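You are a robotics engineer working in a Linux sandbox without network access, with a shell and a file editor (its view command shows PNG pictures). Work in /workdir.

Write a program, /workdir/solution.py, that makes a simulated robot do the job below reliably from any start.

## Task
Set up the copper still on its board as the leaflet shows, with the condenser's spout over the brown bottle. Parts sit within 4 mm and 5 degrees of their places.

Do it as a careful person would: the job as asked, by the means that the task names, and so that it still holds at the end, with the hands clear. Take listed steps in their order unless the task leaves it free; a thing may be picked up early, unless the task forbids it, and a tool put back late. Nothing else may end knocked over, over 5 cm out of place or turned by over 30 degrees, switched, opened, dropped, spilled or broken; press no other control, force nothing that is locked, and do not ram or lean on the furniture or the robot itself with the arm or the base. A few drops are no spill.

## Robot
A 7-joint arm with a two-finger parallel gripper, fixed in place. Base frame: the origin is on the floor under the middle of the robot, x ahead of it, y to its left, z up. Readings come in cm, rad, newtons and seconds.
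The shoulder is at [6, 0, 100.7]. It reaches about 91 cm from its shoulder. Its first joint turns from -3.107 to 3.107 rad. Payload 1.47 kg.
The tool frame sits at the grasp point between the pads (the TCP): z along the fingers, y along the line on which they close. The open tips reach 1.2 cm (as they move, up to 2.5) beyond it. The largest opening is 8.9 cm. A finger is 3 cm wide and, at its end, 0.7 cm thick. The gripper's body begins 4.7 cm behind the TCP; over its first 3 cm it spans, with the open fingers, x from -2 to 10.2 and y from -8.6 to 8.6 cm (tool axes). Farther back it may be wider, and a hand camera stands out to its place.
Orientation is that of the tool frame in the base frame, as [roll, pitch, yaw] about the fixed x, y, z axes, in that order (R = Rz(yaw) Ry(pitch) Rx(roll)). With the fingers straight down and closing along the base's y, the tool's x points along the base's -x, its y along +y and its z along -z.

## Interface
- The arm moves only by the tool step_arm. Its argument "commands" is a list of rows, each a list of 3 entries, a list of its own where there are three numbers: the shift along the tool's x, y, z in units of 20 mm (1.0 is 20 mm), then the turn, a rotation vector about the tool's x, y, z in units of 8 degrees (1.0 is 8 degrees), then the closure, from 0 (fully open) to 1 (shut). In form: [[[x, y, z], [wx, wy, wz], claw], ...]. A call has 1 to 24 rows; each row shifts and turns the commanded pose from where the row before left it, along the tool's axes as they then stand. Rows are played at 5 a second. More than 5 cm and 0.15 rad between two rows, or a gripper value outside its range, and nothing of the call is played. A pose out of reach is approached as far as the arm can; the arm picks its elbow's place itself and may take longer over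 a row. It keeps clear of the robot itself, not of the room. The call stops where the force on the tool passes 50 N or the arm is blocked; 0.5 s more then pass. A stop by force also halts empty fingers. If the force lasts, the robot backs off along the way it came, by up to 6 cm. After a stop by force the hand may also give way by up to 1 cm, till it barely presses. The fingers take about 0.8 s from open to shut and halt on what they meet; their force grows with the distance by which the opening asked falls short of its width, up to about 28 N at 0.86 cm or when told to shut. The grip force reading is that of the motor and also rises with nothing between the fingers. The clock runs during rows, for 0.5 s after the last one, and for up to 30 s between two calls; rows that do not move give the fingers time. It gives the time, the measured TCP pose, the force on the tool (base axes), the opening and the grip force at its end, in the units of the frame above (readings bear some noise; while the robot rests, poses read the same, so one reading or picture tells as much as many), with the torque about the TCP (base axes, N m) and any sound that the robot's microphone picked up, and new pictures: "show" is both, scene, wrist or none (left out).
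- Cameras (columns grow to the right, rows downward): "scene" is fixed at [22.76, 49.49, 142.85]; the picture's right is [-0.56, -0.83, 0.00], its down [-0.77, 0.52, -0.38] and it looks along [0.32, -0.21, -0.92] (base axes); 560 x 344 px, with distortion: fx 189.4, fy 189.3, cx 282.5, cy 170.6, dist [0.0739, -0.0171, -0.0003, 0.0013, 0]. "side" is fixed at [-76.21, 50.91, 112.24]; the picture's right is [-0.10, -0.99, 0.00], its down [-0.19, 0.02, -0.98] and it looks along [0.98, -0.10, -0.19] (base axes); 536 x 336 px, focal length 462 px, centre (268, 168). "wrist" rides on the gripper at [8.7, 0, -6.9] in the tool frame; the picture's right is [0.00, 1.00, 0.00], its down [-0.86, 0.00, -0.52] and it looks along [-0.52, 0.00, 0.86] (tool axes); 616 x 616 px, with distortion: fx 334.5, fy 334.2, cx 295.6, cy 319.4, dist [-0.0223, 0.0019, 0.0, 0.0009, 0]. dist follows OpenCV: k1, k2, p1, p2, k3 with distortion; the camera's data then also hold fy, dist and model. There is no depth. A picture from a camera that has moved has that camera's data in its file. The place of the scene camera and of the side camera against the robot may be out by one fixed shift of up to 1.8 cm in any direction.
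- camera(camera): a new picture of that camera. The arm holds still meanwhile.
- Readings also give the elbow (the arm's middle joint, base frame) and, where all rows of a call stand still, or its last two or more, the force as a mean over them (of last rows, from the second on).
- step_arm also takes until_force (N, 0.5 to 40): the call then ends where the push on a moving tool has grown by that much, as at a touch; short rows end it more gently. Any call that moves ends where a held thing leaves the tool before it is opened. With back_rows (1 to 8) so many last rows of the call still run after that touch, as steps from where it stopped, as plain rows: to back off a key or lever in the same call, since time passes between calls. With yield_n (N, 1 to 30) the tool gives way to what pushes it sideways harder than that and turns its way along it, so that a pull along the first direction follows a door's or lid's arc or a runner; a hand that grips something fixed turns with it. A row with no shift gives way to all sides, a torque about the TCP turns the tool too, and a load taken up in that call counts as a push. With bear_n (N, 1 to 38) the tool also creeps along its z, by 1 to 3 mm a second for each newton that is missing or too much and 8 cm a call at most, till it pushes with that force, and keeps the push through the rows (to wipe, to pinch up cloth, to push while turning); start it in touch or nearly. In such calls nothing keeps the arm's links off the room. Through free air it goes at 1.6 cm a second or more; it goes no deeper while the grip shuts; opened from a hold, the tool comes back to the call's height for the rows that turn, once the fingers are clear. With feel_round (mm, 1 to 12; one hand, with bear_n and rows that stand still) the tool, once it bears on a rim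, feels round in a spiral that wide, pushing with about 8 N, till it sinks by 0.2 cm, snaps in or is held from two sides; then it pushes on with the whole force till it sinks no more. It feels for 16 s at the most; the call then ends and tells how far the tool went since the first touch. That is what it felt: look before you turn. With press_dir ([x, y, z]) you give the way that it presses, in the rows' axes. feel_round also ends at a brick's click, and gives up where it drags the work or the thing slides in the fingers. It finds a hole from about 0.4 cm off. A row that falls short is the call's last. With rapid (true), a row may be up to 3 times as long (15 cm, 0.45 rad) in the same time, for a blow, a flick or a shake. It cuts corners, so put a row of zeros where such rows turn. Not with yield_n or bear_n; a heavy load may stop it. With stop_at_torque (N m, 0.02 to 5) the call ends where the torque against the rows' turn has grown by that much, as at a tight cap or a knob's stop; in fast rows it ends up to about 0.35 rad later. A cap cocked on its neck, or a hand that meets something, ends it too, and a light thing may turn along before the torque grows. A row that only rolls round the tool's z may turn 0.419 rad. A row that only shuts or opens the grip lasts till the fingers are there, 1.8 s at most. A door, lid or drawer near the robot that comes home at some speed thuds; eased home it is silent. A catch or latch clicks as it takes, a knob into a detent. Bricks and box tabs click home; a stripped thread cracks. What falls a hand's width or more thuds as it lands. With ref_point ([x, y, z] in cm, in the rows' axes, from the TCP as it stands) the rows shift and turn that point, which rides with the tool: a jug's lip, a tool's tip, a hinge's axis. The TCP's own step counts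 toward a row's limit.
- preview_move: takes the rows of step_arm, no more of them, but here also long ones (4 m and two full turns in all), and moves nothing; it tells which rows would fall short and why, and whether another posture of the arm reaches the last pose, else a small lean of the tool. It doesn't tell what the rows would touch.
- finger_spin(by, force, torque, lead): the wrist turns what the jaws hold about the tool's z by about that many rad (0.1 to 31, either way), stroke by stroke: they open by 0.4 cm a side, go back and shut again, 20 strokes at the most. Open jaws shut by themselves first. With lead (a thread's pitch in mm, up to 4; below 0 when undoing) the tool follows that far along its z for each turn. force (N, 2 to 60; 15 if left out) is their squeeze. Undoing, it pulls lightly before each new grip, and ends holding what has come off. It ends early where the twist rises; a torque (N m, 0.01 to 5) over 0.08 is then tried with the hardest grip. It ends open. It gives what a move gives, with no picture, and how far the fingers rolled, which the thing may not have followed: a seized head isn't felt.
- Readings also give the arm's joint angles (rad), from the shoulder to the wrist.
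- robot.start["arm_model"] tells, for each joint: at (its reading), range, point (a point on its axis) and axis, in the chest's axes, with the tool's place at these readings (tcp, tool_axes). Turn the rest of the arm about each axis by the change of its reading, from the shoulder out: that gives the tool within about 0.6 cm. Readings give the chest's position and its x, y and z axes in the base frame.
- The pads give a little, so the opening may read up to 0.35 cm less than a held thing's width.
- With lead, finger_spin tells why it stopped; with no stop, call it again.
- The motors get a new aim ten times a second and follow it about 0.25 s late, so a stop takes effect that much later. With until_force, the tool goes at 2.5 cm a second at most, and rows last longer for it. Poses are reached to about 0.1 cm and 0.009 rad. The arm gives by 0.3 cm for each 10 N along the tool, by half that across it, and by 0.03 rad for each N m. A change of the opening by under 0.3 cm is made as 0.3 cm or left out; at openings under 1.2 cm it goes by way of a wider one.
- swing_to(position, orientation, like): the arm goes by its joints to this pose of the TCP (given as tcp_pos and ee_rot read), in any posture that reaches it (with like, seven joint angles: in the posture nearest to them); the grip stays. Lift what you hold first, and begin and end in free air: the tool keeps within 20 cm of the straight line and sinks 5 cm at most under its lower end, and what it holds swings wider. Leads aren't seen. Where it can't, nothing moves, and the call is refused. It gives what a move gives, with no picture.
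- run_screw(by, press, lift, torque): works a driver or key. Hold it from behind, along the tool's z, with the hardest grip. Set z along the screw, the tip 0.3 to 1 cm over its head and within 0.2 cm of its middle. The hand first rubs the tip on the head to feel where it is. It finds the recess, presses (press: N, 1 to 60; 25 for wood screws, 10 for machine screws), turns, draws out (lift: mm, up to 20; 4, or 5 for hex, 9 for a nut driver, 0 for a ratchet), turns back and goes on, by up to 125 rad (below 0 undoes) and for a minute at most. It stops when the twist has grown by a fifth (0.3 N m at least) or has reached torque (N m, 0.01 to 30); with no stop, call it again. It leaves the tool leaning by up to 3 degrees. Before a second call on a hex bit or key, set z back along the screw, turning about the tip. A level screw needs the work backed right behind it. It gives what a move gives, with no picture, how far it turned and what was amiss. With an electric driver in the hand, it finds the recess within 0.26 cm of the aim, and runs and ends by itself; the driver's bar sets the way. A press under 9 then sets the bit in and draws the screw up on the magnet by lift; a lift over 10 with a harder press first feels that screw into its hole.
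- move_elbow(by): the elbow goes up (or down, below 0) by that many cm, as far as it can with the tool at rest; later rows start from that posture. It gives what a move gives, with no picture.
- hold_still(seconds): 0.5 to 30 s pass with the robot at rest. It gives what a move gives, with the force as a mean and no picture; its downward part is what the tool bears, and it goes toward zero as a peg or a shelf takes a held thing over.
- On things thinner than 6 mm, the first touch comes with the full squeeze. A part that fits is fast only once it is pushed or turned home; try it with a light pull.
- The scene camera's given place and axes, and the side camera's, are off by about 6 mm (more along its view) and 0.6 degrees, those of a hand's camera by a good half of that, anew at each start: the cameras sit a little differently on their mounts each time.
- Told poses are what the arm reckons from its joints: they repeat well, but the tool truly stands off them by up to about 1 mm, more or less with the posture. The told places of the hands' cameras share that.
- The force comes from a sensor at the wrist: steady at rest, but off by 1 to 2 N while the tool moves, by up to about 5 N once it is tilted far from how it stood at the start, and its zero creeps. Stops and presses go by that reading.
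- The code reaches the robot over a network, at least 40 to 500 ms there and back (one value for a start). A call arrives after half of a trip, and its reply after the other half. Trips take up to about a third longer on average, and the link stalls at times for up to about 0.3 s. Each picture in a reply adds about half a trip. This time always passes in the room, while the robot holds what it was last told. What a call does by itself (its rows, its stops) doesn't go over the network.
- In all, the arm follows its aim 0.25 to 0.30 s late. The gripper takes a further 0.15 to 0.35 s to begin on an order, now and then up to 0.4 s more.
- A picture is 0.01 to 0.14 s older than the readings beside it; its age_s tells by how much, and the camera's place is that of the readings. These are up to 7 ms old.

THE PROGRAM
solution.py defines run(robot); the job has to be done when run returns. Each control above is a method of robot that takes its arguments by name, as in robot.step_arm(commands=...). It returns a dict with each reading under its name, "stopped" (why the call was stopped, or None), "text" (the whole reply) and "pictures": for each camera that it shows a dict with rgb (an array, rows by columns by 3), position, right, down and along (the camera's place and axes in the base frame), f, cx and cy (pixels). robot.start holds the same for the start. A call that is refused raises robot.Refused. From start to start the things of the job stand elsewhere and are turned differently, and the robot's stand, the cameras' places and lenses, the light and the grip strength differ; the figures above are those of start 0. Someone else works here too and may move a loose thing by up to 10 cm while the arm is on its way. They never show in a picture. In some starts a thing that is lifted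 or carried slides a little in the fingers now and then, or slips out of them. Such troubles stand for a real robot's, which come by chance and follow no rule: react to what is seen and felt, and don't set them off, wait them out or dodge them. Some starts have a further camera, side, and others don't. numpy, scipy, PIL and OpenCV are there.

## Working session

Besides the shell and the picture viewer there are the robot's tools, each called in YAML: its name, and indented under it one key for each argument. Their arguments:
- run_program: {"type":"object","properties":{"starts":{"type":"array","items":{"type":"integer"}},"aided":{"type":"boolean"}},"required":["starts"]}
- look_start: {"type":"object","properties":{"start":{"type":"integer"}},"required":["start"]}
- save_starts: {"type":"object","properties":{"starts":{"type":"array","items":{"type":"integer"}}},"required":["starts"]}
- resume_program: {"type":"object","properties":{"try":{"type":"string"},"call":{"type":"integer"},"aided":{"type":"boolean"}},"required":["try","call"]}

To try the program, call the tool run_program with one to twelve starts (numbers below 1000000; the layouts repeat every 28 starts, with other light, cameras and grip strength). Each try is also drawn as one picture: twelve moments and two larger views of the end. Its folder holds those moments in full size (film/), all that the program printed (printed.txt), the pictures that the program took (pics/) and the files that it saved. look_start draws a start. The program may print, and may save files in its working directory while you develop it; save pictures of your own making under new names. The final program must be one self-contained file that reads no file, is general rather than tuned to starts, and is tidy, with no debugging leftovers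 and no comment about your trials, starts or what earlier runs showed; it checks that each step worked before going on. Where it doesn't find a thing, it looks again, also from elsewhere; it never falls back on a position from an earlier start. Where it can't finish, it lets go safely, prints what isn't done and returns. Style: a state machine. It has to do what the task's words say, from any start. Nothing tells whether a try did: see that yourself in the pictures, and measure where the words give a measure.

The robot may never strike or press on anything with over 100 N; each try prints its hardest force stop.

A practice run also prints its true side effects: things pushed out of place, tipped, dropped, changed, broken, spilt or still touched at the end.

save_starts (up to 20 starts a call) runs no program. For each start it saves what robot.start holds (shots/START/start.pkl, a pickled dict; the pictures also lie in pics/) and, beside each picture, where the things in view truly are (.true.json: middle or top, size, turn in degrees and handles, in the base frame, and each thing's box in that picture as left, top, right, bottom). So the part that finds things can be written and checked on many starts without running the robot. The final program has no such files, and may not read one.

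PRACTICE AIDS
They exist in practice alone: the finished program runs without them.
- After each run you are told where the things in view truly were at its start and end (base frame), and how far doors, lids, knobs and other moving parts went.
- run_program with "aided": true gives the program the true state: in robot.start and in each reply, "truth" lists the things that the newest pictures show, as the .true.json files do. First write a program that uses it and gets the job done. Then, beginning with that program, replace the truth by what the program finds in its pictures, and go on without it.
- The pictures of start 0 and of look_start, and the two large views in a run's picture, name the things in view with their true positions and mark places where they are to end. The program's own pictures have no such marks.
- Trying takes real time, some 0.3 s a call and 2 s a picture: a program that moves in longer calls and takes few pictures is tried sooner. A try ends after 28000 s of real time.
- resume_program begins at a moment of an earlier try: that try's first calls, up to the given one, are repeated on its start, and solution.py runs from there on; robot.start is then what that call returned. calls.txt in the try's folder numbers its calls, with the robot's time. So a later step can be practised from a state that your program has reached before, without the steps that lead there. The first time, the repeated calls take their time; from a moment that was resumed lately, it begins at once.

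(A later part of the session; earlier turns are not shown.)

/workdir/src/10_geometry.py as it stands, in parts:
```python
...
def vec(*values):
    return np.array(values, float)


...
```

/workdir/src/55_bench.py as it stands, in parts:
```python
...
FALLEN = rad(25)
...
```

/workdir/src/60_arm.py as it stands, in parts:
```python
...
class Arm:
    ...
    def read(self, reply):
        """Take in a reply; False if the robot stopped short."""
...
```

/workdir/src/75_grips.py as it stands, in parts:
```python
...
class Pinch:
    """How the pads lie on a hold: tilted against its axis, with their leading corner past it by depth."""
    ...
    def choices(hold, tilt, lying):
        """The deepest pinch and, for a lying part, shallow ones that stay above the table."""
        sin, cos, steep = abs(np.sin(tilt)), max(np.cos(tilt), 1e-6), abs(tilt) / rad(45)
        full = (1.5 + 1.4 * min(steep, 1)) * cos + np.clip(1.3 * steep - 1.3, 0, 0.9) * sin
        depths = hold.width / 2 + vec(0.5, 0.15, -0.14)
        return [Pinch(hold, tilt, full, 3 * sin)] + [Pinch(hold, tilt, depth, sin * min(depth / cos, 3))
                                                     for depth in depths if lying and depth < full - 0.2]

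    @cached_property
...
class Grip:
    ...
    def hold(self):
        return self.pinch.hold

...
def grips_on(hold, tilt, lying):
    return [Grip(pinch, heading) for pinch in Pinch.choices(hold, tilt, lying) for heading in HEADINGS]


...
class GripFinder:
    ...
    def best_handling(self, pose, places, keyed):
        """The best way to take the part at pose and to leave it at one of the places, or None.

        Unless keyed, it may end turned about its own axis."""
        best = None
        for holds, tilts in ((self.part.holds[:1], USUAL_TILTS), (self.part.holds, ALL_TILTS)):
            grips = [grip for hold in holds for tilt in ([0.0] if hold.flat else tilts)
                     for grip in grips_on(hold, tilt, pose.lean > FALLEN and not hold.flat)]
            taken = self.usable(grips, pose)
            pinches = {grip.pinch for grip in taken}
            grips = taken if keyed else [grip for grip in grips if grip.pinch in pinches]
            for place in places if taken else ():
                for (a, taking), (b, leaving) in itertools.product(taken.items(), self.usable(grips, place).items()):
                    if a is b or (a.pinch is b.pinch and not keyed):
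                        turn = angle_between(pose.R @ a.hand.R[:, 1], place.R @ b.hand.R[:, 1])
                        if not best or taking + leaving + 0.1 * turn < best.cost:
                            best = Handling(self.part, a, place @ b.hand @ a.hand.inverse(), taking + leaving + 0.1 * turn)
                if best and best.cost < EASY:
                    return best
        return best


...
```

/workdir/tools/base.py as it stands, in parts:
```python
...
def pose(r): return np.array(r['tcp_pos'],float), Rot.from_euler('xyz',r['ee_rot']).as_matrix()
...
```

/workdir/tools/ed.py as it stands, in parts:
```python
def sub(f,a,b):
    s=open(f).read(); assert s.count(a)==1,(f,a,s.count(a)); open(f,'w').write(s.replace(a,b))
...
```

```bash
cd /workdir; cat /tmp/d12.py; cat tools/t_fallen.py; cat tools/ed.py; cat tools/devtail.py; cat tools/build.sh; cat tools/brief.py
```

```text
exec(open('/workdir/tools/dev.py').read())
d,m,V=load('022_start14')
def mk(v):
    b=bench_at(v); job=Job.__new__(Job); job.kin=Kinematics(d['start']); job.bench=b; job.tries=Counter(); job.misses=[]; return job,b
def report(job,b,name,pose,places):
    part=PARTS[name]; f=job.finder(b,part)
    grips=[g for hold in part.holds for tilt in ([0.0] if hold.flat else ALL_TILTS) for g in grips_on(hold,tilt,not hold.flat)]
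    taken=f.usable(grips,pose); T={}
    for g,c in taken.items(): T[g.pinch]=min(T.get(g.pinch,99),c)
    L={}
    for place in places:
        for g,c in f.usable(list(taken) if part.shape.keyed else [g for g in grips if g.pinch in T],place).items(): L[g.pinch]=min(L.get(g.pinch,99),c)
    print('lean %.1f low %.2f'%(np.degrees(pose.lean),pose(part.shape.skin)[:,2].min()-b.table))
    print('  take',' '.join('h%d/%.0f/%.1f'%(part.holds.index(p.hold),np.degrees(p.tilt),p.depth) for p in T if part.holds.index(p.hold)<2))
    print('  both',' '.join('h%d/%.0f/%.1f:%.1f'%(part.holds.index(p.hold),np.degrees(p.tilt),p.depth,T[p]+L[p]) for p in L))
v=[v for v in V if v.n>727][0]; job,b=mk(v); pose=b.things['thermometer'].pose
report(job,b,'thermometer',pose,[b.place(PARTS['thermometer'])])
for berth in b.berths(PARTS['thermometer'],pose,job.kin.shoulder)[:3]:
    print(b.frame.local(berth.p),np.degrees(np.arctan2(*berth.axis[1::-1]))); report(job,b,'thermometer',berth,[b.place(PARTS['thermometer'])])
v=[v for v in V if v.n>461][0]; job,b=mk(v); pose=b.things['pipe'].pose
report(job,b,'pipe',pose,b.stands(PARTS['pipe'],0))
for berth in b.berths(PARTS['pipe'],pose,job.kin.shoulder)[:3]:
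    print(b.frame.local(berth.p),np.degrees(np.arctan2(*berth.axis[1::-1]))); report(job,b,'pipe',berth,b.stands(PARTS['pipe'],0))
"""python tools/t_fallen.py PARTS N : how often a chain of handlings exists for a randomly fallen part"""
exec(open('/workdir/tools/dev.py').read())
from multiprocessing import Pool
from scipy.optimize import minimize
COM={'thermometer':vec(0,0,3.0),'bottle':vec(0,0,3.0),'coil':vec(0,0,3.3)}
def rest(name,rng):
    sh=PARTS[name].shape; P=np.vstack([sh.skin]+[s.rim[0]+s.at for s in sh.solids if isinstance(s,Lathe)]); c=COM.get(name,sh.skin.mean(0)); Q=P-c
    for _ in range(30):
        u=unit(rng.normal(size=3))
        for k in range(600):
            h=Q@u; w=np.exp((h-h.max())/0.02); g=w@Q/w.sum(); g-=u*(g@u); u=unit(u-g*0.006)
        R=rotation(UP*rng.uniform(0,7))@turn_onto(u,-UP); pose=Pose(R=R)
        if pose.lean>FALLEN or _==29: return pose.shifted(-pose(c)*[1,1,0]-UP*pose(P)[:,2].min())
def resettle(name,pose):
    sh=PARTS[name].shape; P=np.vstack([sh.skin]+[s.rim[0]+s.at for s in sh.solids if isinstance(s,Lathe)]); c=COM.get(name,sh.skin.mean(0)); Q=P-c; u=u0=-pose.R[2]
    for k in range(600):
        h=Q@u; w=np.exp((h-h.max())/0.02); g=w@Q/w.sum(); g-=u*(g@u); u=unit(u-g*0.006)
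    R=pose.R@turn_onto(u,u0); return grounded(sh,R).shifted(pose(sh.centre)*[1,1,0]+UP*pose(P)[:,2].min())
def scene(s,name):
    T=true_things(s); b=Bench(T['board'].pose); t=truth(s); b.cluttered=False
    b.set_leaflet(b.frame@Pose((7,-11.5,-0.1),rotation(vec(0,LEAFLET_LEAN,0))))
    for n in PARTS: b.things[n]=T[TRUE[n]]
    b.things['rack']=T['rack']; b2=b.at_turn_of(name); b2.fixed=set(FITTINGS)|set(list(PARTS)[:list(PARTS).index(name)])
    job=Job.__new__(Job); job.kin=Kinematics(pickle.load(open(f'/workdir/shots/{s}/start.pkl','rb'))); job.bench=b2; job.tries=Counter(); job.misses=[]; job.vetted={}; job.problem=None
    return job
def case(name,k):
    rng=np.random.default_rng(k*31+len(name)); s=k%28; job=scene(s,name); b=job.bench; part=PARTS[name]; a=b.things[name].centre; z=b.place(part).p
    while True:
        p=a+(z-a)*rng.uniform(0,0.6)+rng.normal(size=3)*4; p[2]=b.frame.p[2]; pose=rest(name,rng).shifted(p); skin=pose(part.shape.skin); L=b.frame.local(skin)
        if (L[:,:2].min(0)>[-23,-36]).all() and (L[:,:2].max(0)<[21,37]).all() and min(o.distance(skin,1).min() for o in b.others(name))>0.1: break
    b.things[name]=Thing(part.shape,pose); b.shaken.add(name); return job
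def chain(a):
    name,k=a; job=case(name,k); COST=[0]; b=job.bench; first=b.things[name]; steps=[]; t=time.time(); job.rescue=lambda:None
    for i in range(5):
        nxt=job.choose()
        if nxt!=job.approach: break
        steps.append('%s%s h%d t%.0f%.0s'%('' if job.part.name==name else job.part.name+' ','place' if not job.parking else 'lay' if job.goal.lean>FALLEN else 'stand',job.part.holds.index(job.grip.hold),np.degrees(job.grip.pinch.tilt),COST[0]))
        b.things[job.part.name]=Thing(job.part.shape,resettle(job.part.name,job.goal) if job.goal.lean>FALLEN else job.goal); steps[-1]+=' >%.0f'%np.degrees(b.things[job.part.name].pose.lean); job.tries['laid',job.part.name]=int(job.goal.lean>FALLEN)
        if not job.parking: break
    ok=bool(steps) and steps[-1].startswith('place')
    return name,k,ok,'%s %d %s at %s lean %.0f way %.0f %s %.0fs'%(name,k,'ok ' if ok else 'BAD',b.frame.local(first.centre)[:2].round(),np.degrees(first.pose.lean),np.degrees(np.arctan2(*(first.pose.axis@b.frame.R)[1::-1])),steps,time.time()-t)
if __name__=='__main__':
    names=sys.argv[1].split(','); N=int(sys.argv[2]); verbose=len(sys.argv)>3
    R=[]
    with Pool(2) as P:
        for r in P.imap(chain,[(n,k) for n in names for k in range(N)],1):
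            R.append(r)
            if verbose or not r[2]: print(r[3],flush=True)
    print({n:sum(r[2] for r in R if r[0]==n) for n in names},'of',N)
def sub(f,a,b):
    s=open(f).read(); assert s.count(a)==1,(f,a,s.count(a)); open(f,'w').write(s.replace(a,b))
def between(f,a,b,new):
    s=open(f).read(); i=s.index(a); j=s.index(b,i) if b else len(s); open(f,'w').write(s[:i]+new+s[j:])


# ---- development recorder (not part of the program)
import pickle, time, traceback
np.set_printoptions(precision=2, suppress=True, linewidth=200)
TRUE = dict(zip(PARTS, ['spirit burner','receiver bottle','stove ring','copper pot','herb sieve','herb column','onion head','condenser cup','cooling coil','swan neck pipe','dial thermometer']))
LOG = open('log.txt', 'w'); REC = dict(views=[], calls=[], truth={}); CUR = dict(state='', job=None)
def log(*a): print(*a, file=LOG, flush=True)
def true_foot(name):
    t = REC['truth'].get(TRUE.get(name))
    if not t: return None
    c = vec(*t['centre']); c[2] = t['foot_top_z'][0]
    return c - level(rad(t['yaw']), {'cup': 2.05, 'pipe': 5.8}.get(name, 0)), t.get('tilt'), t['yaw']
class Recorder:
    def __init__(self, robot): self.robot, self.start, self.Refused, self.n, self.t = robot, robot.start, robot.Refused, 0, 0; self.note(robot.start); self.plan()
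    def plan(self):
        rng = np.random.default_rng(int(np.asarray(self.start['pictures']['wrist']['rgb']).sum()) + SEED)
        names = [n for n in DROPS if n in PARTS] + list(rng.permutation(list(PARTS))[:sum(n == 'any' for n in DROPS)])
        self.drops = {n: int(rng.integers(0, 7)) for n in names}
    def note(self, r):
        self.t = r.get('time_s', self.t)
        for t in r.get('truth') or []: REC['truth'][t['name']] = t
    def __getattr__(self, name):
        def call(**k):
            job = CUR['job']; forced = False
            if name == 'step_arm' and job and job.held and CUR['state'] == 'carry' and job.part.name in self.drops and len(k['commands']) > 3:
                rows = k['commands']; at = self.drops[job.part.name]
                if at >= len(rows) - 1: self.drops[job.part.name] = max(at - len(rows), 0)
                else:
                    del self.drops[job.part.name]; forced = True
                    k['commands'] = rows[:at] + [[a, b, max(1 - job.grip.hold.opening / OPEN, 0)] for a, b, c in rows[at:at + 3]] + [[[0, 0, 0], [0, 0, 0], max(1 - job.grip.hold.opening / OPEN, 0)]] * 3
            try: r = getattr(self.robot, name)(**k)
            except self.Refused as e: log('    REFUSED', name, str(e)[:200]); raise
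            self.n += 1; self.note(r); job = CUR['job']
            if forced: r['stopped'] = 'forced'; r['text'] += '\nFORCED DROP %s left the tool' % job.part.name
            if name == 'camera':
                p = dict(r['pictures']['wrist']); p['rgb'] = None
                REC['views'].append(dict(n=self.n, pic=p, state=CUR['state'], part=job.part and job.part.name, pose=(job.arm.pose.p, job.arm.pose.R), width=job.arm.width, truth=r.get('truth'), held=job.held and (job.held.pose.p, job.held.pose.R), things=dump(job), fixed=job.bench and set(job.bench.fixed), mount=job.arm.mount.error.copy()))
                return r
            P = Pose(r['tcp_pos'], Rotation.from_euler('xyz', r['ee_rot']).as_matrix()); A = Pose(k['position'], Rotation.from_euler('xyz', k['orientation']).as_matrix()) if name == 'swing_to' else job.arm.aim
            extra = [l for l in r['text'].split('\n') if not l.startswith(('time_s', 'tcp_pos', 'ee_rot', 'wrist_force', 'torque', 'grip_', 'joint', 'elbow', 'chest')) and l.strip()]
            REC['calls'].append(dict(n=self.n, name=name, state=CUR['state'], pose=(P.p, P.R), aim=(A.p, A.R), joints=r['joint angles'], force=r['wrist_force'], width=r['grip_width'], stopped=r['stopped'], extra=extra, until=k.get('until_force'), rows=len(k.get('commands', [])), held=bool(job.held)))
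            off = not P.near(A, 0.35, 0.035)
            if r.get('stopped') or off or any(w in r['text'] for w in ('thud', 'click', 'sound')):
                log('    #%d %s' % (self.n, name), 'until', k.get('until_force'), 'off', P.p - A.p, 'F', np.array(r['wrist_force']), 'w', r['grip_width'], 'foot %.2f' % ((P @ job.held.pose).p[2] - job.bench.frame.p[2]) if job.held else '', '|', ' / '.join(extra).replace('the force on the tool changed by as much as was asked', 'touch')[:150])
            if name == 'swing_to' and CUR['state'] != 'find_board': log('    #%d swing' % self.n, job.arm.joints[:3], '->', np.array(r['joint angles'][:3]))
            return r
        return call
def dump(job): return {n: (t.pose.p, t.pose.R) for n, t in job.bench.things.items()} if job.bench else {}
def traced(name):
    f = getattr(Job, name)
    def g(self):
        CUR['state'] = name; t = time.process_time(); before = self.held
        try: nxt = f(self)
        except Exception: log(traceback.format_exc()); raise
        x = ''
        def err(n, pose):
            tf = true_foot(n)
            return '%s lean %.0f %s' % (n, np.degrees(pose.lean), '' if tf is None else 'err %s tilt %s yaw %.0f' % (pose.p - tf[0], tf[1], np.degrees(wrap(pose.yaw - rad(tf[2])))))
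        p = self.part and self.part.name
        if name == 'identify': x = 'missing %s fallen %s' % ([q.name for q in self.bench.missing()], [(n, round(np.degrees(t.pose.lean))) for n, t in self.bench.things.items() if n in PARTS and t.pose.lean > .05])
        if name == 'choose' and nxt == self.approach: x = '%s %sh%d t%.0f hand %s' % (p, 'PARK>%.0f ' % np.degrees(self.goal.lean) * self.parking, self.part.holds.index(self.grip.hold), np.degrees(self.grip.pinch.tilt), np.degrees(hand_angles(self.bench.things[p].pose @ self.grip.hand)).round())
        if name in ('approach', 'reach', 'check') and p in self.bench.things: x = err(p, self.bench.things[p].pose) + ' at %s' % self.bench.frame.local(self.bench.things[p].pose.p)
        if name == 'grasp': x = 'w %.2f' % self.arm.width
        if name in ('align', 'seat') and self.held and before is not self.held: x = 'refit %s ' % (self.held.pose.p - before.pose.p)
        if name == 'align' and self.held: x += err(p, self.arm.pose @ self.held.pose) + ' '.join(' | ' + err(n, self.bench.things[n].pose) for n in self.bench.bases(self.part) if n in self.bench.things)
        if name == 'seat' and self.held: x += 'off %s' % (self.arm.pose.p - self.seated_hand().p)
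        if nxt == self.look_again: x += ' missing %s' % [q.name for q in self.bench.missing()]
        if nxt == self.give_up: x += ' ' + self.problem
        log('%4d %5.0fs %-9s cpu %4.1f -> %s %s' % (self.arm.robot.n, self.arm.robot.t, name, time.process_time() - t, nxt and nxt.__name__, x))
        return nxt
    g.__name__ = name; setattr(Job, name, g)
for _n in STATES: hasattr(Job, _n) and traced(_n)
def run(robot):
    job = CUR['job'] = Job(Recorder(robot))
    try: job.run()
    finally:
        REC['start'] = {k: v for k, v in robot.start.items() if k != 'pictures'}; REC['things'] = dump(job); pickle.dump(REC, open('data.pkl', 'wb'))
#!/bin/sh
# build.sh [final]
cd /workdir
if [ "$1" = final ]; then cat src/*.py > solution.py; else
(cat src/[1-8]*.py; echo; echo 'STATES="find_board survey look_again identify choose approach reach grasp lift dropped carry align set_aside put_down seat release check inspect give_up withdraw report".split()'; echo "DROPS='$1'.split(); SEED=${2:-0}"; cat tools/devtail.py) > solution.py; fi
python -m py_compile solution.py
import sys,glob,re
normal={('find_board','survey'),('survey','identify'),('choose','approach'),('choose','choose'),('choose','inspect'),('approach','reach'),('reach','grasp'),('grasp','lift'),('lift','carry'),('carry','align'),('align','seat'),('seat','release'),('release','check'),('check','choose'),('inspect','withdraw'),('withdraw','report'),('report','None'),('dropped','look_again'),('carry','dropped'),('look_again','identify'),('lift','put_down'),('put_down','release')}
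mx=int(sys.argv[2]) if len(sys.argv)>2 else 14
for d in sorted(glob.glob('/workdir/runs/%s*'%sys.argv[1]),key=lambda d:int(d.split('start')[-1])):
    L=open(d+'/log.txt').read().split('\n'); out=[]; part=''; touches=[]; sw=0; last=0; end=''
    for l in L:
        m=re.match(r'\s*(\d+)\s+(\d+)s (\w+)\s+cpu\s+\S+ -> (\w+) ?(.*)',l)
        if m:
            if m[3]=='choose' and m[4]=='approach': part=m[5].split(' ')[0]
            if m[3]=='seat' and len(touches)>1: out.append('   %s touches %s'%(part,' '.join(touches)))
            if m[3]=='seat': touches=[]
            slow=m[3]=='check' and int(m[1])-last>1 and part!='cup'
            if ((m[3],m[4]) not in normal and m[5]!='missing [] fallen []') or 'refit' in m[5] or 'PARK' in m[5] or slow: out.append('%s %s %s>%s %s'%(m[1],part,m[3],m[4],m[5].split(' | ')[0][:110]))
            last=int(m[1]); end=m[2]
        elif ' swing [' in l: sw+=1
        elif 'until 7' in l and 'left the' not in l: touches.append(re.search(r'foot (\S+)',l)[1])
        elif l.startswith(('Traceback','  File "solution.py", line 21','  File "solution.py", line 22')) or (l.startswith('    ') and not l.startswith('    #') and 'REFUSED' not in l): pass
        elif l.strip(): out.append(re.sub(r'mean force[^/]*|stopped in row \d+: |;? ?the commanded pose[^/]*|step_arm |until None ','',l.strip())[:150])
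    print('==',d.split('/')[-1],'calls',last,'t',end,'swings',sw,open(d+'/printed.txt').read().strip()[:150]); out and print(*out[:mx],sep='\n')
```

```bash
cd /workdir; cat src/30_camera.py src/35_calibrate.py; cat tools/dev.py; ls runs 2>/dev/null | tail -5; ls
```

```text
# ---------------------------------------------------------------------------
# Pictures
# ---------------------------------------------------------------------------

BINS = 12

# How each material looks, in logarithms of the colours. Brightness: mean, spread. Red over green: mean,
# change with brightness, spread. Green over blue: mean, change with brightness, with redness, spread.
PALETTE = np.array([
    [-0.05, 0.27, 0.20, -0.20, 0.06, 0.47, -0.11, 1.2, 0.08],  # WOOD
    [-0.75, 0.32, 0.33, -0.18, 0.08, 0.49, 0.15, 1.3, 0.10],  # WALNUT
    [-0.57, 0.42, 0.73, -0.45, 0.14, 0.77, 0.34, 1.0, 0.17],  # COPPER
    [-0.43, 0.44, 0.33, -0.30, 0.09, 1.19, 0.46, 2.0, 0.27],  # BRASS
    [-1.75, 0.44, 0.14, -0.03, 0.08, 0.19, 0.05, 0.9, 0.08],  # IRON
    [-1.53, 0.46, 0.53, 0.05, 0.17, 0.43, 0.19, 0.5, 0.15],  # GLASS
    [-0.05, 0.40, 0.02, -0.03, 0.07, 0.09, 0.00, 1.2, 0.08],  # PALE
], np.float32)


def sample(image, uv):
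    """Values of an image between its pixels; uv has rows and columns of (u, v)."""
    return cv2.remap(image, uv.astype(np.float32), None, cv2.INTER_LINEAR, borderMode=cv2.BORDER_REPLICATE)


def finger_reach(width):
    """How far the finger tips stand beyond the TCP: they swing on links as they shut."""
    return float(np.sqrt(5.5 ** 2 - (width / 2 - 0.89) ** 2) - 3.0)


class Mount:
    """How far the wrist camera truly sits from where it is said to be."""

    SPREAD = vec(0.006, 0.006, 0.006, 0.3, 0.3, 0.3)

    def __init__(self):
        self.error = np.zeros(6)

    def set(self, error, views):
        self.error = error.copy()
        for view in views:
            view.update()

    def correct(self, told):
        return told @ Pose(self.error[3:], rotation(self.error[:3]))


class View:
    """One picture of the wrist camera."""

    def __init__(self, picture, tool, width, mount):
        self.rgb = np.ascontiguousarray(picture["rgb"])
        u, _, vt = np.linalg.svd(np.array([picture["right"], picture["down"], picture["along"]], float).T)
        self.told = Pose(picture["position"], u @ vt)
        self.K = np.array([[picture["f"], 0, picture["cx"]],
                           [0, picture.get("fy", picture["f"]), picture["cy"]], [0, 0, 1]], float)
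        self.dist = np.array(picture.get("dist", np.zeros(5)), float)
        self.tool, self.width, self.mount = tool, width, mount
        self.maps = {}
        self.update()
        self.free = self.beside_hand()

    def update(self):
        self.pose = self.mount.correct(self.told)

    def imagined(self, tool):
        """What would be in sight with the hand at another pose."""
        view = copy.copy(self)
        view.pose, view.tool = tool @ self.tool.inverse() @ self.pose, tool
        return view

    def project(self, points):
        c = self.pose.local(points)
        depth = np.maximum(c[..., 2], 0.5)
        x, y = np.clip(c[..., 0] / depth, -2, 2), np.clip(c[..., 1] / depth, -2, 2)
        k1, k2, p1, p2 = self.dist[:4]
        r2 = x * x + y * y
        gain = 1 + r2 * (k1 + k2 * r2)
        u = self.K[0, 0] * (x * gain + 2 * p1 * x * y + p2 * (r2 + 2 * x * x)) + self.K[0, 2]
        v = self.K[1, 1] * (y * gain + p1 * (r2 + 2 * y * y) + 2 * p2 * x * y) + self.K[1, 2]
        return np.stack([np.where(c[..., 2] > 0.5, u, -1e3), v], -1)

    def rays(self, uv):
        """Lines of sight through pixels, in the camera's axes."""
        flat = cv2.undistortPoints(np.asarray(uv, float).reshape(-1, 1, 2), self.K, self.dist).reshape(-1, 2)
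        return np.c_[flat, np.ones(len(flat))]

    def beside_hand(self):
        """The pixels that the hand leaves free."""
        free = np.zeros(self.rgb.shape[:2], np.uint8)
        free[3:-3, 3:-3] = 1
        half, tip = self.width / 2, finger_reach(self.width)
        covers = [[(x, y, z) for x in (-2, 2.1) for y in (-5, 5) for z in (-6.5, -4.4)]]
        for side in (-1, 1):
            covers.append([(x, side * (half + y), tip - z) for x in (-1.55, 1.55)
                           for y, z in ((-0.05, -0.1), (0.75, -0.1), (1.15, 1.8), (1.15, 4), (-0.05, 4))])
            covers.append([(x, side * (half + y), tip - z) for x in (-1.9, 1.9)
                           for y, z in ((0, 3.8), (1.4, 3.8), (4, 6.3), (-1.5, 7.3))])
        for cover in covers:
            cv2.fillConvexPoly(free, cv2.convexHull(self.project(self.tool(cover)).astype(np.int32)), 0)
        return cv2.erode(free, np.ones((5, 5), np.uint8)).astype(bool)

    def without(self, *things):
        """The view less the pixels that these things take up."""
        free = self.free.astype(np.uint8)
        for thing in things:
            for solid in thing.shape.solids:
                uv = self.project(thing.pose(solid.surface()[0])).astype(np.int32)
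                uv = uv[uv[:, 0] > -1000]
                for patch in uv[:, None] if isinstance(solid, Tube) or not len(uv) else [uv]:
                    cv2.fillConvexPoly(free, cv2.convexHull(patch), 0)
                    cv2.polylines(free, [cv2.convexHull(patch)], True, 0, 16 if len(patch) == 1 else 9)
        view = copy.copy(self)
        view.free, view.maps = free.astype(bool), {"colours": self.colours()}
        return view

    def pixel(self, uv):
        """Flat index of the nearest pixel."""
        rows, columns = self.free.shape
        return (np.clip(uv[..., 1] + 0.5, 0, rows - 1).astype(np.int32) * columns
                + np.clip(uv[..., 0] + 0.5, 0, columns - 1).astype(np.int32))

    def shows(self, uv):
        return self.free.ravel()[self.pixel(uv)]

    def colours(self):
        """For each pixel, how likely each material is."""
        if "colours" not in self.maps:
            r, g, b = np.log(cv2.GaussianBlur(self.rgb.astype(np.float32), (0, 0), 1.2) + 8).reshape(-1, 3).T
            likeness = []
            for light, light_spread, red, red_slope, red_spread, yellow, slope, red_share, spread in PALETTE:
                brighter, redder = (r + g) / 2 - 5 - light, r - g - red
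                apart = ((brighter / light_spread) ** 2 + ((redder - red_slope * brighter) / red_spread) ** 2
                         + ((g - b - yellow - slope * brighter - red_share * redder) / spread) ** 2)
                likeness.append((1 + apart / 4) ** -3.5 / (light_spread * red_spread * spread))
            self.maps["colours"] = (np.stack(likeness, 1) / (sum(likeness)[:, None] + 0.3)).astype(np.float16)
        return self.maps["colours"]

    def gradients(self):
        """Colour gradients along u and v, as shares of the brightness nearby."""
        if "gradients" not in self.maps:
            image = cv2.GaussianBlur(self.rgb.astype(np.float32), (0, 0), 0.8)
            light = cv2.GaussianBlur(image.mean(2), (0, 0), 5)[..., None] + 30
            self.maps["gradients"] = [cv2.Sobel(image, cv2.CV_32F, *order) / (8 * light)
                                      for order in ((1, 0), (0, 1))]
        return self.maps["gradients"]

    def edges(self):
        """For each of BINS directions, how much more of an edge each pixel is than its surroundings."""
        if "edges" not in self.maps:
            gu, gv = self.gradients()
            uu, vv, uv = (cv2.GaussianBlur((a * b).sum(2), (0, 0), 0.8) for a, b in ((gu, gu), (gv, gv), (gu, gv)))
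            strength = np.hypot(uu - vv, 2 * uv)
            direction = np.arctan2(2 * uv, uu - vv)
            strength = strength / (strength + 0.04 ** 2) * self.free
            layers = []
            for k in range(BINS):
                layer = strength * np.maximum(np.cos(direction - np.float32(2 * np.pi * k / BINS)), 0) ** 3
                layer = (layer - cv2.blur(layer, (21, 21))) * self.free
                layers.append(np.clip(127 * layer, -127, 127).astype(np.int8).ravel())
            self.maps["edges"] = np.array(layers)
        return self.maps["edges"]

    def nearest_edge(self, uv, normal, reach):
        """Offset along the normal to the likeliest edge within reach pixels, and how clear it is."""
        steps = np.arange(-reach - 1, reach + 1.01, 0.5)
        line = uv[:, None] + steps[:, None] * normal[:, None]
        gu, gv = (sample(g, line) for g in self.gradients())
        nu, nv = normal[:, :1, None], normal[:, 1:, None]
        across, along = np.sum((gu * nu + gv * nv) ** 2, 2), np.sum((gv * nu - gu * nv) ** 2, 2)
        profile = np.sqrt(across) * (across / (across + along + 1e-12)) ** 2
        left, centre, right = profile[:, :-2], profile[:, 1:-1], profile[:, 2:]
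        clear = centre / (centre + 0.04) * ((centre >= left) & (centre > right))
        best = np.arange(len(uv)), np.argmax(clear * np.exp(-(steps[1:-1] / reach) ** 2), 1)
        bend = np.minimum(left[best] - 2 * centre[best] + right[best], -1e-9)
        return steps[1:-1][best[1]] + np.clip(0.25 * (left[best] - right[best]) / bend, -0.5, 0.5), clear[best]


# ---------------------------------------------------------------------------
# The camera's mount and the table's height, from spots that several pictures show
# ---------------------------------------------------------------------------

# A finger's edges as the camera sees them, from the middle of the pad's end.
FINGER_EDGES = [((1.1, 0, -0.12), (-1.1, 0, -0.12)), ((-1.4, 0, -0.4), (-1.4, 0, -2.2)),
                ((1.5, 0.3, -0.09), (1.5, 0.55, -0.09))]


def spots(view):
    if "spots" not in view.maps:
        finder = cv2.SIFT_create(1500, contrastThreshold=0.015, enable_precise_upscale=True)
        keys, marks = finder.detectAndCompute(cv2.cvtColor(view.rgb, cv2.COLOR_RGB2GRAY), view.free.astype(np.uint8))
        view.maps["spots"] = (view.rays([key.pt for key in keys]), marks) if len(keys) > 8 else None
    return view.maps["spots"]


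def shared_spots(views):
    """For pairs of views, the lines of sight to the spots that both show."""
    pairs = []
    for a, b in itertools.combinations([view for view in views if spots(view)], 2):
        if norm(a.told.p - b.told.p) > 3:
            found = cv2.BFMatcher().knnMatch(spots(a)[1], spots(b)[1], k=2)
            index = np.array([(best.queryIdx, best.trainIdx) for best, second in found
                              if best.distance < 0.75 * second.distance])
            if len(index) >= 8:
                pairs.append((a, b, spots(a)[0][index[:, 0]], spots(b)[0][index[:, 1]]))
    return pairs


def skew(a, b, from_a, from_b):
    """By how many pixels each two lines of sight miss one another."""
    base = b.pose.p - a.pose.p
    in_a, in_b = np.cross(base, from_b @ b.pose.R.T) @ a.pose.R, np.cross(base, from_a @ a.pose.R.T) @ b.pose.R
    return a.K[0, 0] * np.sum(from_a * in_a, 1) / np.hypot(norm(in_a[:, :2]), norm(in_b[:, :2]))


def meeting_points(a, b, from_a, from_b):
    u, v = unit(from_a @ a.pose.R.T), unit(from_b @ b.pose.R.T)
    across = np.cross(u, v)
    depth = np.sum(np.cross(b.pose.p - a.pose.p, v) * across, 1) / np.maximum(norm(across) ** 2, 1e-9)
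    return (a.pose.p + depth[:, None] * u)[(depth > 0) & (norm(across) > 0.15)]


def finger_marks(views, reach):
    """Points on the open fingers' outline, where the views show them, and the outline's normals there."""
    blend = copy.copy(views[0])
    blend.rgb, blend.maps = np.mean([view.rgb for view in views], 0), {}
    corner = vec(0, blend.width / 2, finger_reach(blend.width))
    marks = []
    for side, edge in itertools.product((-1, 1), FINGER_EDGES):
        points = blend.tool((corner + np.linspace(*edge, 6)) * [1, side, 1])
        uv = blend.project(points)
        normal = np.tile(unit(uv[-1] - uv[0])[::-1] * [1, -1], (len(uv), 1))
        marks.append((points, uv + blend.nearest_edge(uv, normal, reach)[0][:, None] * normal, normal))
    return [np.vstack(column) for column in zip(*marks)]


def calibrate(mount, views):
    """Correct the mount till the views, all taken with the hand open, agree. Returns the spots' places."""
    def misfit(error, chosen, points, uv, normal):
        mount.set(error, views)
        fingers = np.sum((views[0].project(points) - uv) * normal, 1)
        return np.concatenate([skew(*pair) for pair in chosen] + [fingers] * 4 + [error / Mount.SPREAD] * 4)

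    pairs, chosen = shared_spots(views), []
    for gate, scale, reach in ((12, 3, 24), (4, 1.2, 10), (2, 0.6, 4), (1.5, 0.5, 3)):
        kept = [np.abs(skew(*pair)) < gate for pair in pairs]
        chosen = [(a, b, p[keep], q[keep]) for (a, b, p, q), keep in zip(pairs, kept) if keep.sum() >= 8]
        mount.set(least_squares(misfit, mount.error, args=(chosen, *finger_marks(views, reach)),
                                loss="cauchy", f_scale=scale, x_scale=Mount.SPREAD).x, views)
    return np.vstack([np.zeros((0, 3))] + [meeting_points(*pair) for pair in chosen])


def table_height(points):
    """The height at which the spots crowd most, between knee and chest."""
    heights = points[(points[:, 2] > 45) & (points[:, 2] < 100), 2]
    if len(heights) < 10:
        return None
    crowd = np.exp(-((heights[:, None] - heights[::1 + len(heights) // 800]) / 0.5) ** 2).sum(0)
    height = heights[::1 + len(heights) // 800][crowd.argmax()]
    return float(np.median(heights[np.abs(heights - height) < 0.6]))
import glob, pickle, sys, os, time, json
import numpy as np
np.set_printoptions(precision=2,suppress=True,linewidth=170)
for _f in sorted(glob.glob('/workdir/src/[0-8]*.py')): exec(compile(open(_f).read(),_f,'exec'))
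def views1():
    m=Mount(); m.error=np.load('/workdir/tools/corr1.npy'); V=[]
    for f in sorted(glob.glob('/workdir/runs/006_start1/v_*.pkl'))+sorted(glob.glob('/workdir/runs/005_start1/v_*.pkl')):
        d=pickle.load(open(f,'rb')); w=[6.69,4.41,2.2,0][len(V)-24] if d['tag']=='claw' else 8.87
        v=View(d['pic'],Pose(d['pos'],Rotation.from_euler('xyz',d['rot']).as_matrix()),w,m); v.tag=d['tag']; V.append(v)
    return V
def overlay(v,things,size=300,centre=None,half=None,col=(0,255,0),gamma=0.8):
    P=[v.project(p(s.contour(p.local(v.pose.p))[0])) for s,p in things]; A=np.vstack(P) if P else np.zeros((1,2))
    c=(A.max(0)+A.min(0))/2 if centre is None else np.array(centre,float); h=max(np.ptp(A,axis=0).max()/2*1.15+4,12) if half is None else half
    k=size/(2*h); M=np.array([[-k,0,size/2+k*c[0]],[0,-k,size/2+k*c[1]]])
    im=cv2.warpAffine(v.rgb[:,:,::-1].copy(),M,(size,size),flags=cv2.INTER_CUBIC); im=(255*(im/255.)**gamma).astype(np.uint8)
    for q in P:
        for u,ok in zip(q@M[:,:2].T+M[:,2],v.shows(q)):
            if abs(u).max()<5000: cv2.circle(im,tuple((u*16).round().astype(int).tolist()),14,col if ok else (0,0,255),-1,cv2.LINE_AA,4)
    return im
def sheet(ims,n,path='/workdir/view/a.jpg'):
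    ims=list(ims)
    while len(ims)%n: ims.append(ims[0]*0)
    cv2.imwrite(path,np.vstack([np.hstack(ims[i:i+n]) for i in range(0,len(ims),n)]),[1,90])
def label(im,t):
    cv2.putText(im,str(t),(3,14),0,0.45,(0,0,0),3); cv2.putText(im,str(t),(3,14),0,0.45,(0,255,255),1); return im
def truth(s):
    out={}
    for f in glob.glob(f'/workdir/shots/{s}/pics/*.true.json'):
        j=json.load(open(f))
        for t in (j if isinstance(j,list) else j['things']): out[t['name']]=t
    return out
def table_frame(s):
    "pose of start-1-like table frame in the base frame of start s"
    t=truth(s)['swan neck pipe']
    yaw=rad(t['yaw']+90); c=np.array(t['centre'],float)
    R=rotation(UP*yaw)
    t1=truth(1)['swan neck pipe']
    return Pose(c-R@np.array(t1['centre']),R)
def survey(s,cal=True,aim=False):
    f=sorted(glob.glob(f'/workdir/runs/00[89]_start{s}/data.pkl'))[-1]; d=pickle.load(open(f,'rb')); m=Mount(); V=[]
    c=f'/workdir/tools/mount{s}.npy'
    if cal and os.path.exists(c): m.error=np.load(c)
    for x in d['views']:
        v=View(x['pic'],Pose(*x['pose']),x['width'],m); v.tag=x['tag']
        if aim: v.told=Pose(*x['aim'])@Pose(*x['pose']).inverse()@v.told; v.update()
        V.append(v)
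    return m,V
STARTS=[0,2,3,5,8,11,17,20,23,25,27]
NAMES={'spirit burner':BURNER,'receiver bottle':BOTTLE,'stove ring':STOVE,'copper pot':POT,'herb sieve':SIEVE,'herb column':COLUMN,'onion head':HEAD,'condenser cup':CUP,'cooling coil':COIL,'swan neck pipe':PIPE,'dial thermometer':DIAL}
def true_pose(t):
    n=t['name']; yaw=rad(t['yaw']); c=np.array(t['centre'],float); c[2]=t['foot_top_z'][0]
    if n=='condenser cup': c-=level(yaw,2.05)
    if n=='swan neck pipe': c-=level(yaw,5.8)
    return Pose.upright(c,yaw)
def true_things(s):
    T=truth(s); out={n:Thing(sh,true_pose(T[n])) for n,sh in NAMES.items()}
    out['board']=Thing(BOARD,table_frame(s)@Pose((48.3,-0.44,73))); out['rack']=Thing(RACK,out['swan neck pipe'].pose)
    return out
TRUE=dict(zip(PARTS,NAMES))
ALL={**{n:p.shape for n,p in PARTS.items()},**{n:f[0] for n,f in FITTINGS.items()},'leaflet':LEAFLET,'foot':LEAFLET_FOOT,'rack':RACK}
def load(run,last_mount=True):
    d0=glob.glob(f'/workdir/runs/{run}')[0]; d=pickle.load(open(d0+'/data.pkl','rb')); m=Mount(); m.error=d['views'][-1]['mount'].copy(); V=[]
    F=sorted(glob.glob(d0+'/pics/*_wrist.png'),key=lambda f:int(f.split('/')[-1].split('_')[0]))[-len(d['views']):]
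    for x,f in zip(d['views'],F):
        p=dict(x['pic']); p['rgb']=cv2.imread(f)[:,:,::-1]
        v=View(p,Pose(*x['pose']),x['width'],m); v.n,v.state,v.part=x['n'],x['state'],x['part']; v.truth={t['name']:t for t in x['truth'] or []}
        v.things={n:Thing(ALL[n],Pose(*q)) for n,q in x['things'].items() if n in ALL}; v.fixed=x.get("fixed"); v.held=x["held"] and Thing(PARTS[x['part']].shape,Pose(*x['held'])); V.append(v)
    return d,m,V
def bench_at(v):
    b=Bench(v.things['plank'].pose); b.things=dict(v.things); b.fixed=set(v.fixed or b.fixed); b.cluttered=False; return b
def whole(v,things=(),size=400,text=None):
    return label(overlay(v,[(t.shape,t.pose) for t in things],size,(308,308),308),text or '%d %s %s'%(v.n,v.state,v.part))
021_start13
021_start14
021_start5
021_start7
022_start14
__pycache__
pics
runs
shots
solution.py
src
start0
tools
view
```

```bash
cd /workdir; cat > /tmp/e1.py <<'EOF'
exec(open('/workdir/tools/ed.py').read())
sub('src/75_grips.py','''        depths = hold.width / 2 + vec(0.5, 0.15, -0.14)
        return [Pinch(hold, tilt, full, 3 * sin)] + [Pinch(hold, tilt, depth, sin * min(depth / cos, 3))
                                                     for depth in depths if lying and depth < full - 0.2]
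''','''        depths = [depth for depth in hold.width / 2 + vec(0.5, 0.15, -0.14, -0.36) if 0.3 < depth < full - 0.2]
        return [Pinch(hold, tilt, full, 3 * sin)] + [Pinch(hold, tilt, depth, sin * min(depth / cos, 3))
                                                     for depth in depths * lying]
''')
sub('src/75_grips.py','''grips_on(hold, tilt, pose.lean > FALLEN and not hold.flat)''','''grips_on(hold, tilt, bool(pose.lean > FALLEN) and not hold.flat)''')
EOF
python /tmp/e1.py; OMP_NUM_THREADS=1 python /tmp/d12.py
```

```text
lean 93.6 low 0.05
  take h0/-90/0.9 h0/-80/1.1 h0/-70/1.1 h0/70/1.1 h0/80/1.1 h0/90/0.9 h1/-90/0.9 h1/-80/1.1 h1/-70/1.1 h1/70/1.1 h1/80/1.1 h1/90/0.9
  both h0/-70/1.1:6.8 h0/70/1.1:6.6 h1/-70/1.1:7.5 h1/70/1.1:8.7
[-13.23  22.67   1.45] 178.8224455236849
lean 90.0 low 0.00
  take h0/-90/0.9 h0/-80/1.4 h0/-80/1.1 h0/-70/1.3 h0/-70/1.1 h0/-60/1.3 h0/-60/1.1 h0/-52/1.3 h0/-52/1.1 h0/-45/1.3 h0/-45/1.1 h0/-38/1.3 h0/-38/1.1 h0/-30/1.3 h0/-30/1.1 h0/-23/1.3 h0/-23/1.1 h0/50/1.3 h0/50/1.1 h0/55/1.3 h0/55/1.1 h0/60/1.3 h0/60/1.1 h0/70/1.3 h0/70/1.1 h0/80/1.4 h0/80/1.1 h0/90/0.9 h1/-90/0.9 h1/-80/1.4 h1/-80/1.1 h1/-70/1.3 h1/-70/1.1 h1/-60/1.3 h1/-60/1.1 h1/-52/1.3 h1/-52/1.1 h1/-45/1.3 h1/-45/1.1 h1/-38/1.3 h1/-38/1.1 h1/-30/1.3 h1/-30/1.1 h1/-23/1.3 h1/-23/1.1 h1/40/1.3 h1/50/1.3 h1/50/1.1 h1/55/1.3 h1/55/1.1 h1/60/1.3 h1/60/1.1 h1/70/1.3 h1/70/1.1 h1/80/1.4 h1/80/1.1 h1/90/0.9
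  both h0/-70/1.3:6.6 h0/-70/1.1:6.1 h0/-60/1.3:6.5 h0/-60/1.1:6.0 h0/-52/1.3:6.5 h0/-52/1.1:6.0 h0/-45/1.3:6.5 h0/-45/1.1:6.0 h0/-38/1.3:6.6 h0/-38/1.1:6.0 h0/-30/1.3:6.7 h0/-30/1.1:6.1 h0/-23/1.3:6.8 h0/-23/1.1:6.3 h0/50/1.3:5.2 h0/50/1.1:4.8 h0/55/1.3:5.4 h0/55/1.1:5.0 h0/60/1.3:5.5 h0/60/1.1:5.0 h0/70/1.3:5.8 h0/70/1.1:5.3 h1/-70/1.3:7.3 h1/-70/1.1:6.8 h1/-60/1.3:7.2 h1/-60/1.1:6.7 h1/-52/1.3:7.2 h1/-52/1.1:6.7 h1/-45/1.3:7.1 h1/-45/1.1:6.7 h1/-38/1.3:7.2 h1/-38/1.1:6.7 h1/-30/1.3:7.3 h1/-30/1.1:6.8 h1/-23/1.3:7.5 h1/-23/1.1:6.9 h1/40/1.3:4.9 h1/50/1.3:5.8 h1/50/1.1:5.4 h1/55/1.3:6.1 h1/55/1.1:5.6 h1/60/1.3:6.2 h1/60/1.1:5.7 h1/70/1.3:6.5 h1/70/1.1:6.0
[-15.77  25.33   1.45] -1.1775544763151078
lean 90.0 low 0.00
  take h0/-90/0.9 h0/-80/1.4 h0/-80/1.1 h0/-70/1.3 h0/-70/1.1 h0/-60/1.3 h0/-60/1.1 h0/60/1.1 h0/70/1.3 h0/70/1.1 h0/80/1.4 h0/80/1.1 h0/90/0.9 h1/-90/0.9 h1/-80/1.4 h1/-80/1.1 h1/-70/1.3 h1/-70/1.1 h1/-60/1.1 h1/70/1.3 h1/70/1.1 h1/80/1.4 h1/80/1.1 h1/90/0.9
  both h0/-70/1.3:6.6 h0/-70/1.1:6.1 h0/-60/1.3:7.8 h0/-60/1.1:6.5 h0/60/1.1:6.1 h0/70/1.3:6.1 h0/70/1.1:5.6 h1/-70/1.3:7.3 h1/-70/1.1:6.8 h1/-60/1.1:8.0 h1/70/1.3:7.3 h1/70/1.1:6.8
[-14.38  22.16   1.45] 138.8224455236849
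lean 90.0 low 0.00
  take h0/-90/0.9 h0/-80/1.4 h0/-80/1.1 h0/-70/1.3 h0/-70/1.1 h0/-60/1.3 h0/-60/1.1 h0/-52/1.3 h0/-52/1.1 h0/50/1.3 h0/50/1.1 h0/55/1.3 h0/55/1.1 h0/60/1.3 h0/60/1.1 h0/70/1.3 h0/70/1.1 h0/80/1.4 h0/80/1.1 h0/90/0.9 h1/-90/0.9 h1/-80/1.4 h1/-80/1.1 h1/-70/1.3 h1/-70/1.1 h1/-60/1.3 h1/-60/1.1 h1/-52/1.3 h1/-52/1.1 h1/50/1.3 h1/50/1.1 h1/55/1.3 h1/55/1.1 h1/60/1.3 h1/60/1.1 h1/70/1.3 h1/70/1.1 h1/80/1.4 h1/80/1.1 h1/90/0.9
  both h0/-70/1.3:7.7 h0/-70/1.1:7.2 h0/-60/1.3:7.3 h0/-60/1.1:6.7 h0/-52/1.3:7.4 h0/-52/1.1:6.9 h0/50/1.3:5.5 h0/50/1.1:5.0 h0/55/1.3:5.2 h0/55/1.1:4.7 h0/60/1.3:5.2 h0/60/1.1:4.7 h0/70/1.3:5.5 h0/70/1.1:5.1 h1/-70/1.3:8.4 h1/-70/1.1:7.9 h1/-60/1.3:8.0 h1/-60/1.1:7.5 h1/-52/1.3:8.3 h1/-52/1.1:7.7 h1/50/1.3:6.3 h1/50/1.1:5.7 h1/55/1.3:6.0 h1/55/1.1:5.5 h1/60/1.3:5.9 h1/60/1.1:5.4 h1/70/1.3:6.2 h1/70/1.1:5.7
lean 90.1 low -0.07
  take h0/-90/0.4 h0/-80/0.6 h0/-80/0.4 h0/-60/0.4 h0/-52/0.4 h0/-45/0.4 h0/-38/0.4 h0/40/0.4 h0/50/0.4 h0/55/0.4 h0/60/0.4 h0/80/0.6 h0/80/0.4 h0/90/0.4 h1/-90/0.4 h1/-80/0.4 h1/-70/0.4 h1/70/0.4 h1/80/0.4
  both h0/40/0.4:10.2 h0/-60/0.4:9.8 h0/-52/0.4:9.7 h0/-45/0.4:10.0 h0/-38/0.4:10.2 h0/50/0.4:10.1 h0/55/0.4:10.3 h0/60/0.4:10.6
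[-6.23 23.76  0.78] 178.82244552368488
lean 90.0 low 0.00
  take h0/-90/0.6 h0/-90/0.4 h0/-80/0.6 h0/-80/0.4 h0/-60/0.6 h0/-60/0.4 h0/-52/0.6 h0/-52/0.4 h0/-45/0.6 h0/-45/0.4 h0/-38/0.6 h0/-38/0.4 h0/-30/0.6 h0/-30/0.4 h0/-23/0.6 h0/-23/0.4 h0/30/0.6 h0/30/0.4 h0/40/0.6 h0/40/0.4 h0/50/0.6 h0/50/0.4 h0/55/0.6 h0/55/0.4 h0/60/0.6 h0/60/0.4 h0/80/0.6 h0/80/0.4 h0/90/0.6 h0/90/0.4 h1/-90/0.7 h1/-90/0.4 h1/-80/0.7 h1/-80/0.4 h1/-70/0.7 h1/-70/0.4 h1/70/0.7 h1/70/0.4 h1/80/0.7 h1/80/0.4
  both h0/-30/0.6:8.0 h0/-30/0.4:9.1 h0/-23/0.6:8.0 h0/-23/0.4:8.8 h0/30/0.6:7.4 h0/30/0.4:8.5 h0/40/0.6:7.7 h0/40/0.4:8.9 h5/-23/0.7:11.8 h0/-60/0.6:8.6 h0/-60/0.4:9.7 h0/-52/0.6:8.3 h0/-52/0.4:9.5 h0/-45/0.6:8.1 h0/-45/0.4:9.4 h0/-38/0.6:8.0 h0/-38/0.4:9.2 h0/50/0.6:8.3 h0/50/0.4:9.6 h0/55/0.6:8.7 h0/55/0.4:10.0 h0/60/0.6:9.1 h0/60/0.4:10.4
[-22.77  24.24   0.78] -1.177554476315115
lean 90.0 low 0.00
  take h0/-90/0.6 h0/-90/0.4 h0/-80/0.6 h0/-80/0.4 h0/90/0.6 h0/90/0.4 h1/-90/0.7 h1/-90/0.4 h1/-80/0.4 h1/55/0.7 h1/55/0.4 h1/60/0.7 h1/60/0.4 h1/70/0.7 h1/70/0.4 h1/80/0.7 h1/80/0.4 h1/90/0.7 h1/90/0.4
  both 
[-8.32 18.5   0.78] 138.82244552368488
lean 90.0 low 0.00
  take h0/-90/0.6 h0/-90/0.4 h0/-80/0.6 h0/-80/0.4 h0/-60/0.4 h0/60/0.4 h0/80/0.6 h0/80/0.4 h0/90/0.6 h0/90/0.4 h1/-90/0.7 h1/-90/0.4 h1/-80/0.7 h1/-80/0.4 h1/-70/0.7 h1/-70/0.4 h1/70/0.7 h1/70/0.4 h1/80/0.7 h1/80/0.4 h1/90/0.7 h1/90/0.4
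  both h0/-60/0.4:11.6 h0/60/0.4:11.3
```

```bash
cd /workdir; tools/build.sh "thermometer" 1
```

```text
(no output)
```

run_program:
  starts: [14]
  aided: true

```text
start 14: the program ran to its end; ended at 663 s after 360 calls; force stops 0; side effects: none; picture: runs/023_start14/film.png
truly, at the start (base frame, cm): spirit burner middle [20.2, 63.8, 75.1], turned -138.0 degrees; stove ring middle [10.8, 68.5, 75.8], turned 28.0 degrees; copper pot middle [3.1, 55.9, 76.9], turned 61.0 degrees; herb sieve middle [14.3, 48.7, 74.8], turned -137.0 degrees; herb column middle [30.4, 68.1, 75.6], turned -133.0 degrees; onion head middle [21.0, 74.4, 76.6], turned -46.0 degrees; receiver bottle middle [36.3, 26.9, 76.6], turned -57.0 degrees; condenser cup middle [43.9, 17.6, 76.3], turned -5.0 degrees; cooling coil middle [49.9, 31.6, 77.5], turned -96.0 degrees; swan neck pipe middle [23.2, 37.3, 79.7], turned -45.0 degrees; dial thermometer middle [29.5, 41.5, 74.8], turned -126.0 degrees
truly, at the end (base frame, cm): spirit burner middle [29.2, 53.3, 76.7], turned -138.0 degrees; stove ring middle [29.2, 53.2, 77.4], turned 29.0 degrees; copper pot middle [29.2, 53.3, 83.3], turned 61.0 degrees; herb sieve middle [29.3, 53.4, 86.8], turned -137.0 degrees; herb column middle [29.1, 53.3, 88.8], turned -93.0 degrees; onion head middle [29.2, 53.3, 94.0], turned -66.0 degrees; receiver bottle middle [42.2, 40.3, 78.2], turned -37.0 degrees; condenser cup middle [38.9, 43.7, 86.0], turned -44.0 degrees; cooling coil middle [37.3, 45.2, 87.6], turned -96.0 degrees; swan neck pipe middle [33.3, 49.2, 96.4], turned -45.0 degrees; dial thermometer middle [30.3, 52.2, 102.1], turned 175.0 degrees
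truly, parts that move: kettle lid turns from 0 (shut) to 82 (open) degrees: -0 at the start, -0 to -0 on the way, -0 at the end; kettle switch turns from 0 (shut) to 14 (open) degrees: 0 at the start, 0 to 0 on the way, 0 at the end
The still is set up.
```

```bash
cd /workdir; python tools/brief.py 023 30; tools/build.sh
```

```text
== 023_start14 calls 360 t 663 swings 16 The still is set up.
#277 off [ 2.47  4.18 -8.12] F [ 0.1  0.  -0.3] w 4.51 foot 7.81 | / FORCED DROP thermometer left the tool
288 thermometer identify>choose missing [] fallen [('thermometer', 176)]
288 thermometer choose>approach thermometer PARK>90 h5 t-23 hand [-23. -26.   3.]
#309 until 4.0 off [ 0.08 -0.13  1.06] F [-0.4 -0.2 -0.7] w 0.4 foot 1.51 | touch
319 thermometer check>choose thermometer lean 93 err [-1.9   0.02  2.1 ] tilt 92 yaw -8 at [-15.33  25.43   1.7 ]
351 thermometer check>choose thermometer lean 0 err [-0.03  0.13 -0.  ] tilt 0 yaw 95 at [ 0.13  5.86 27.3 ]
```

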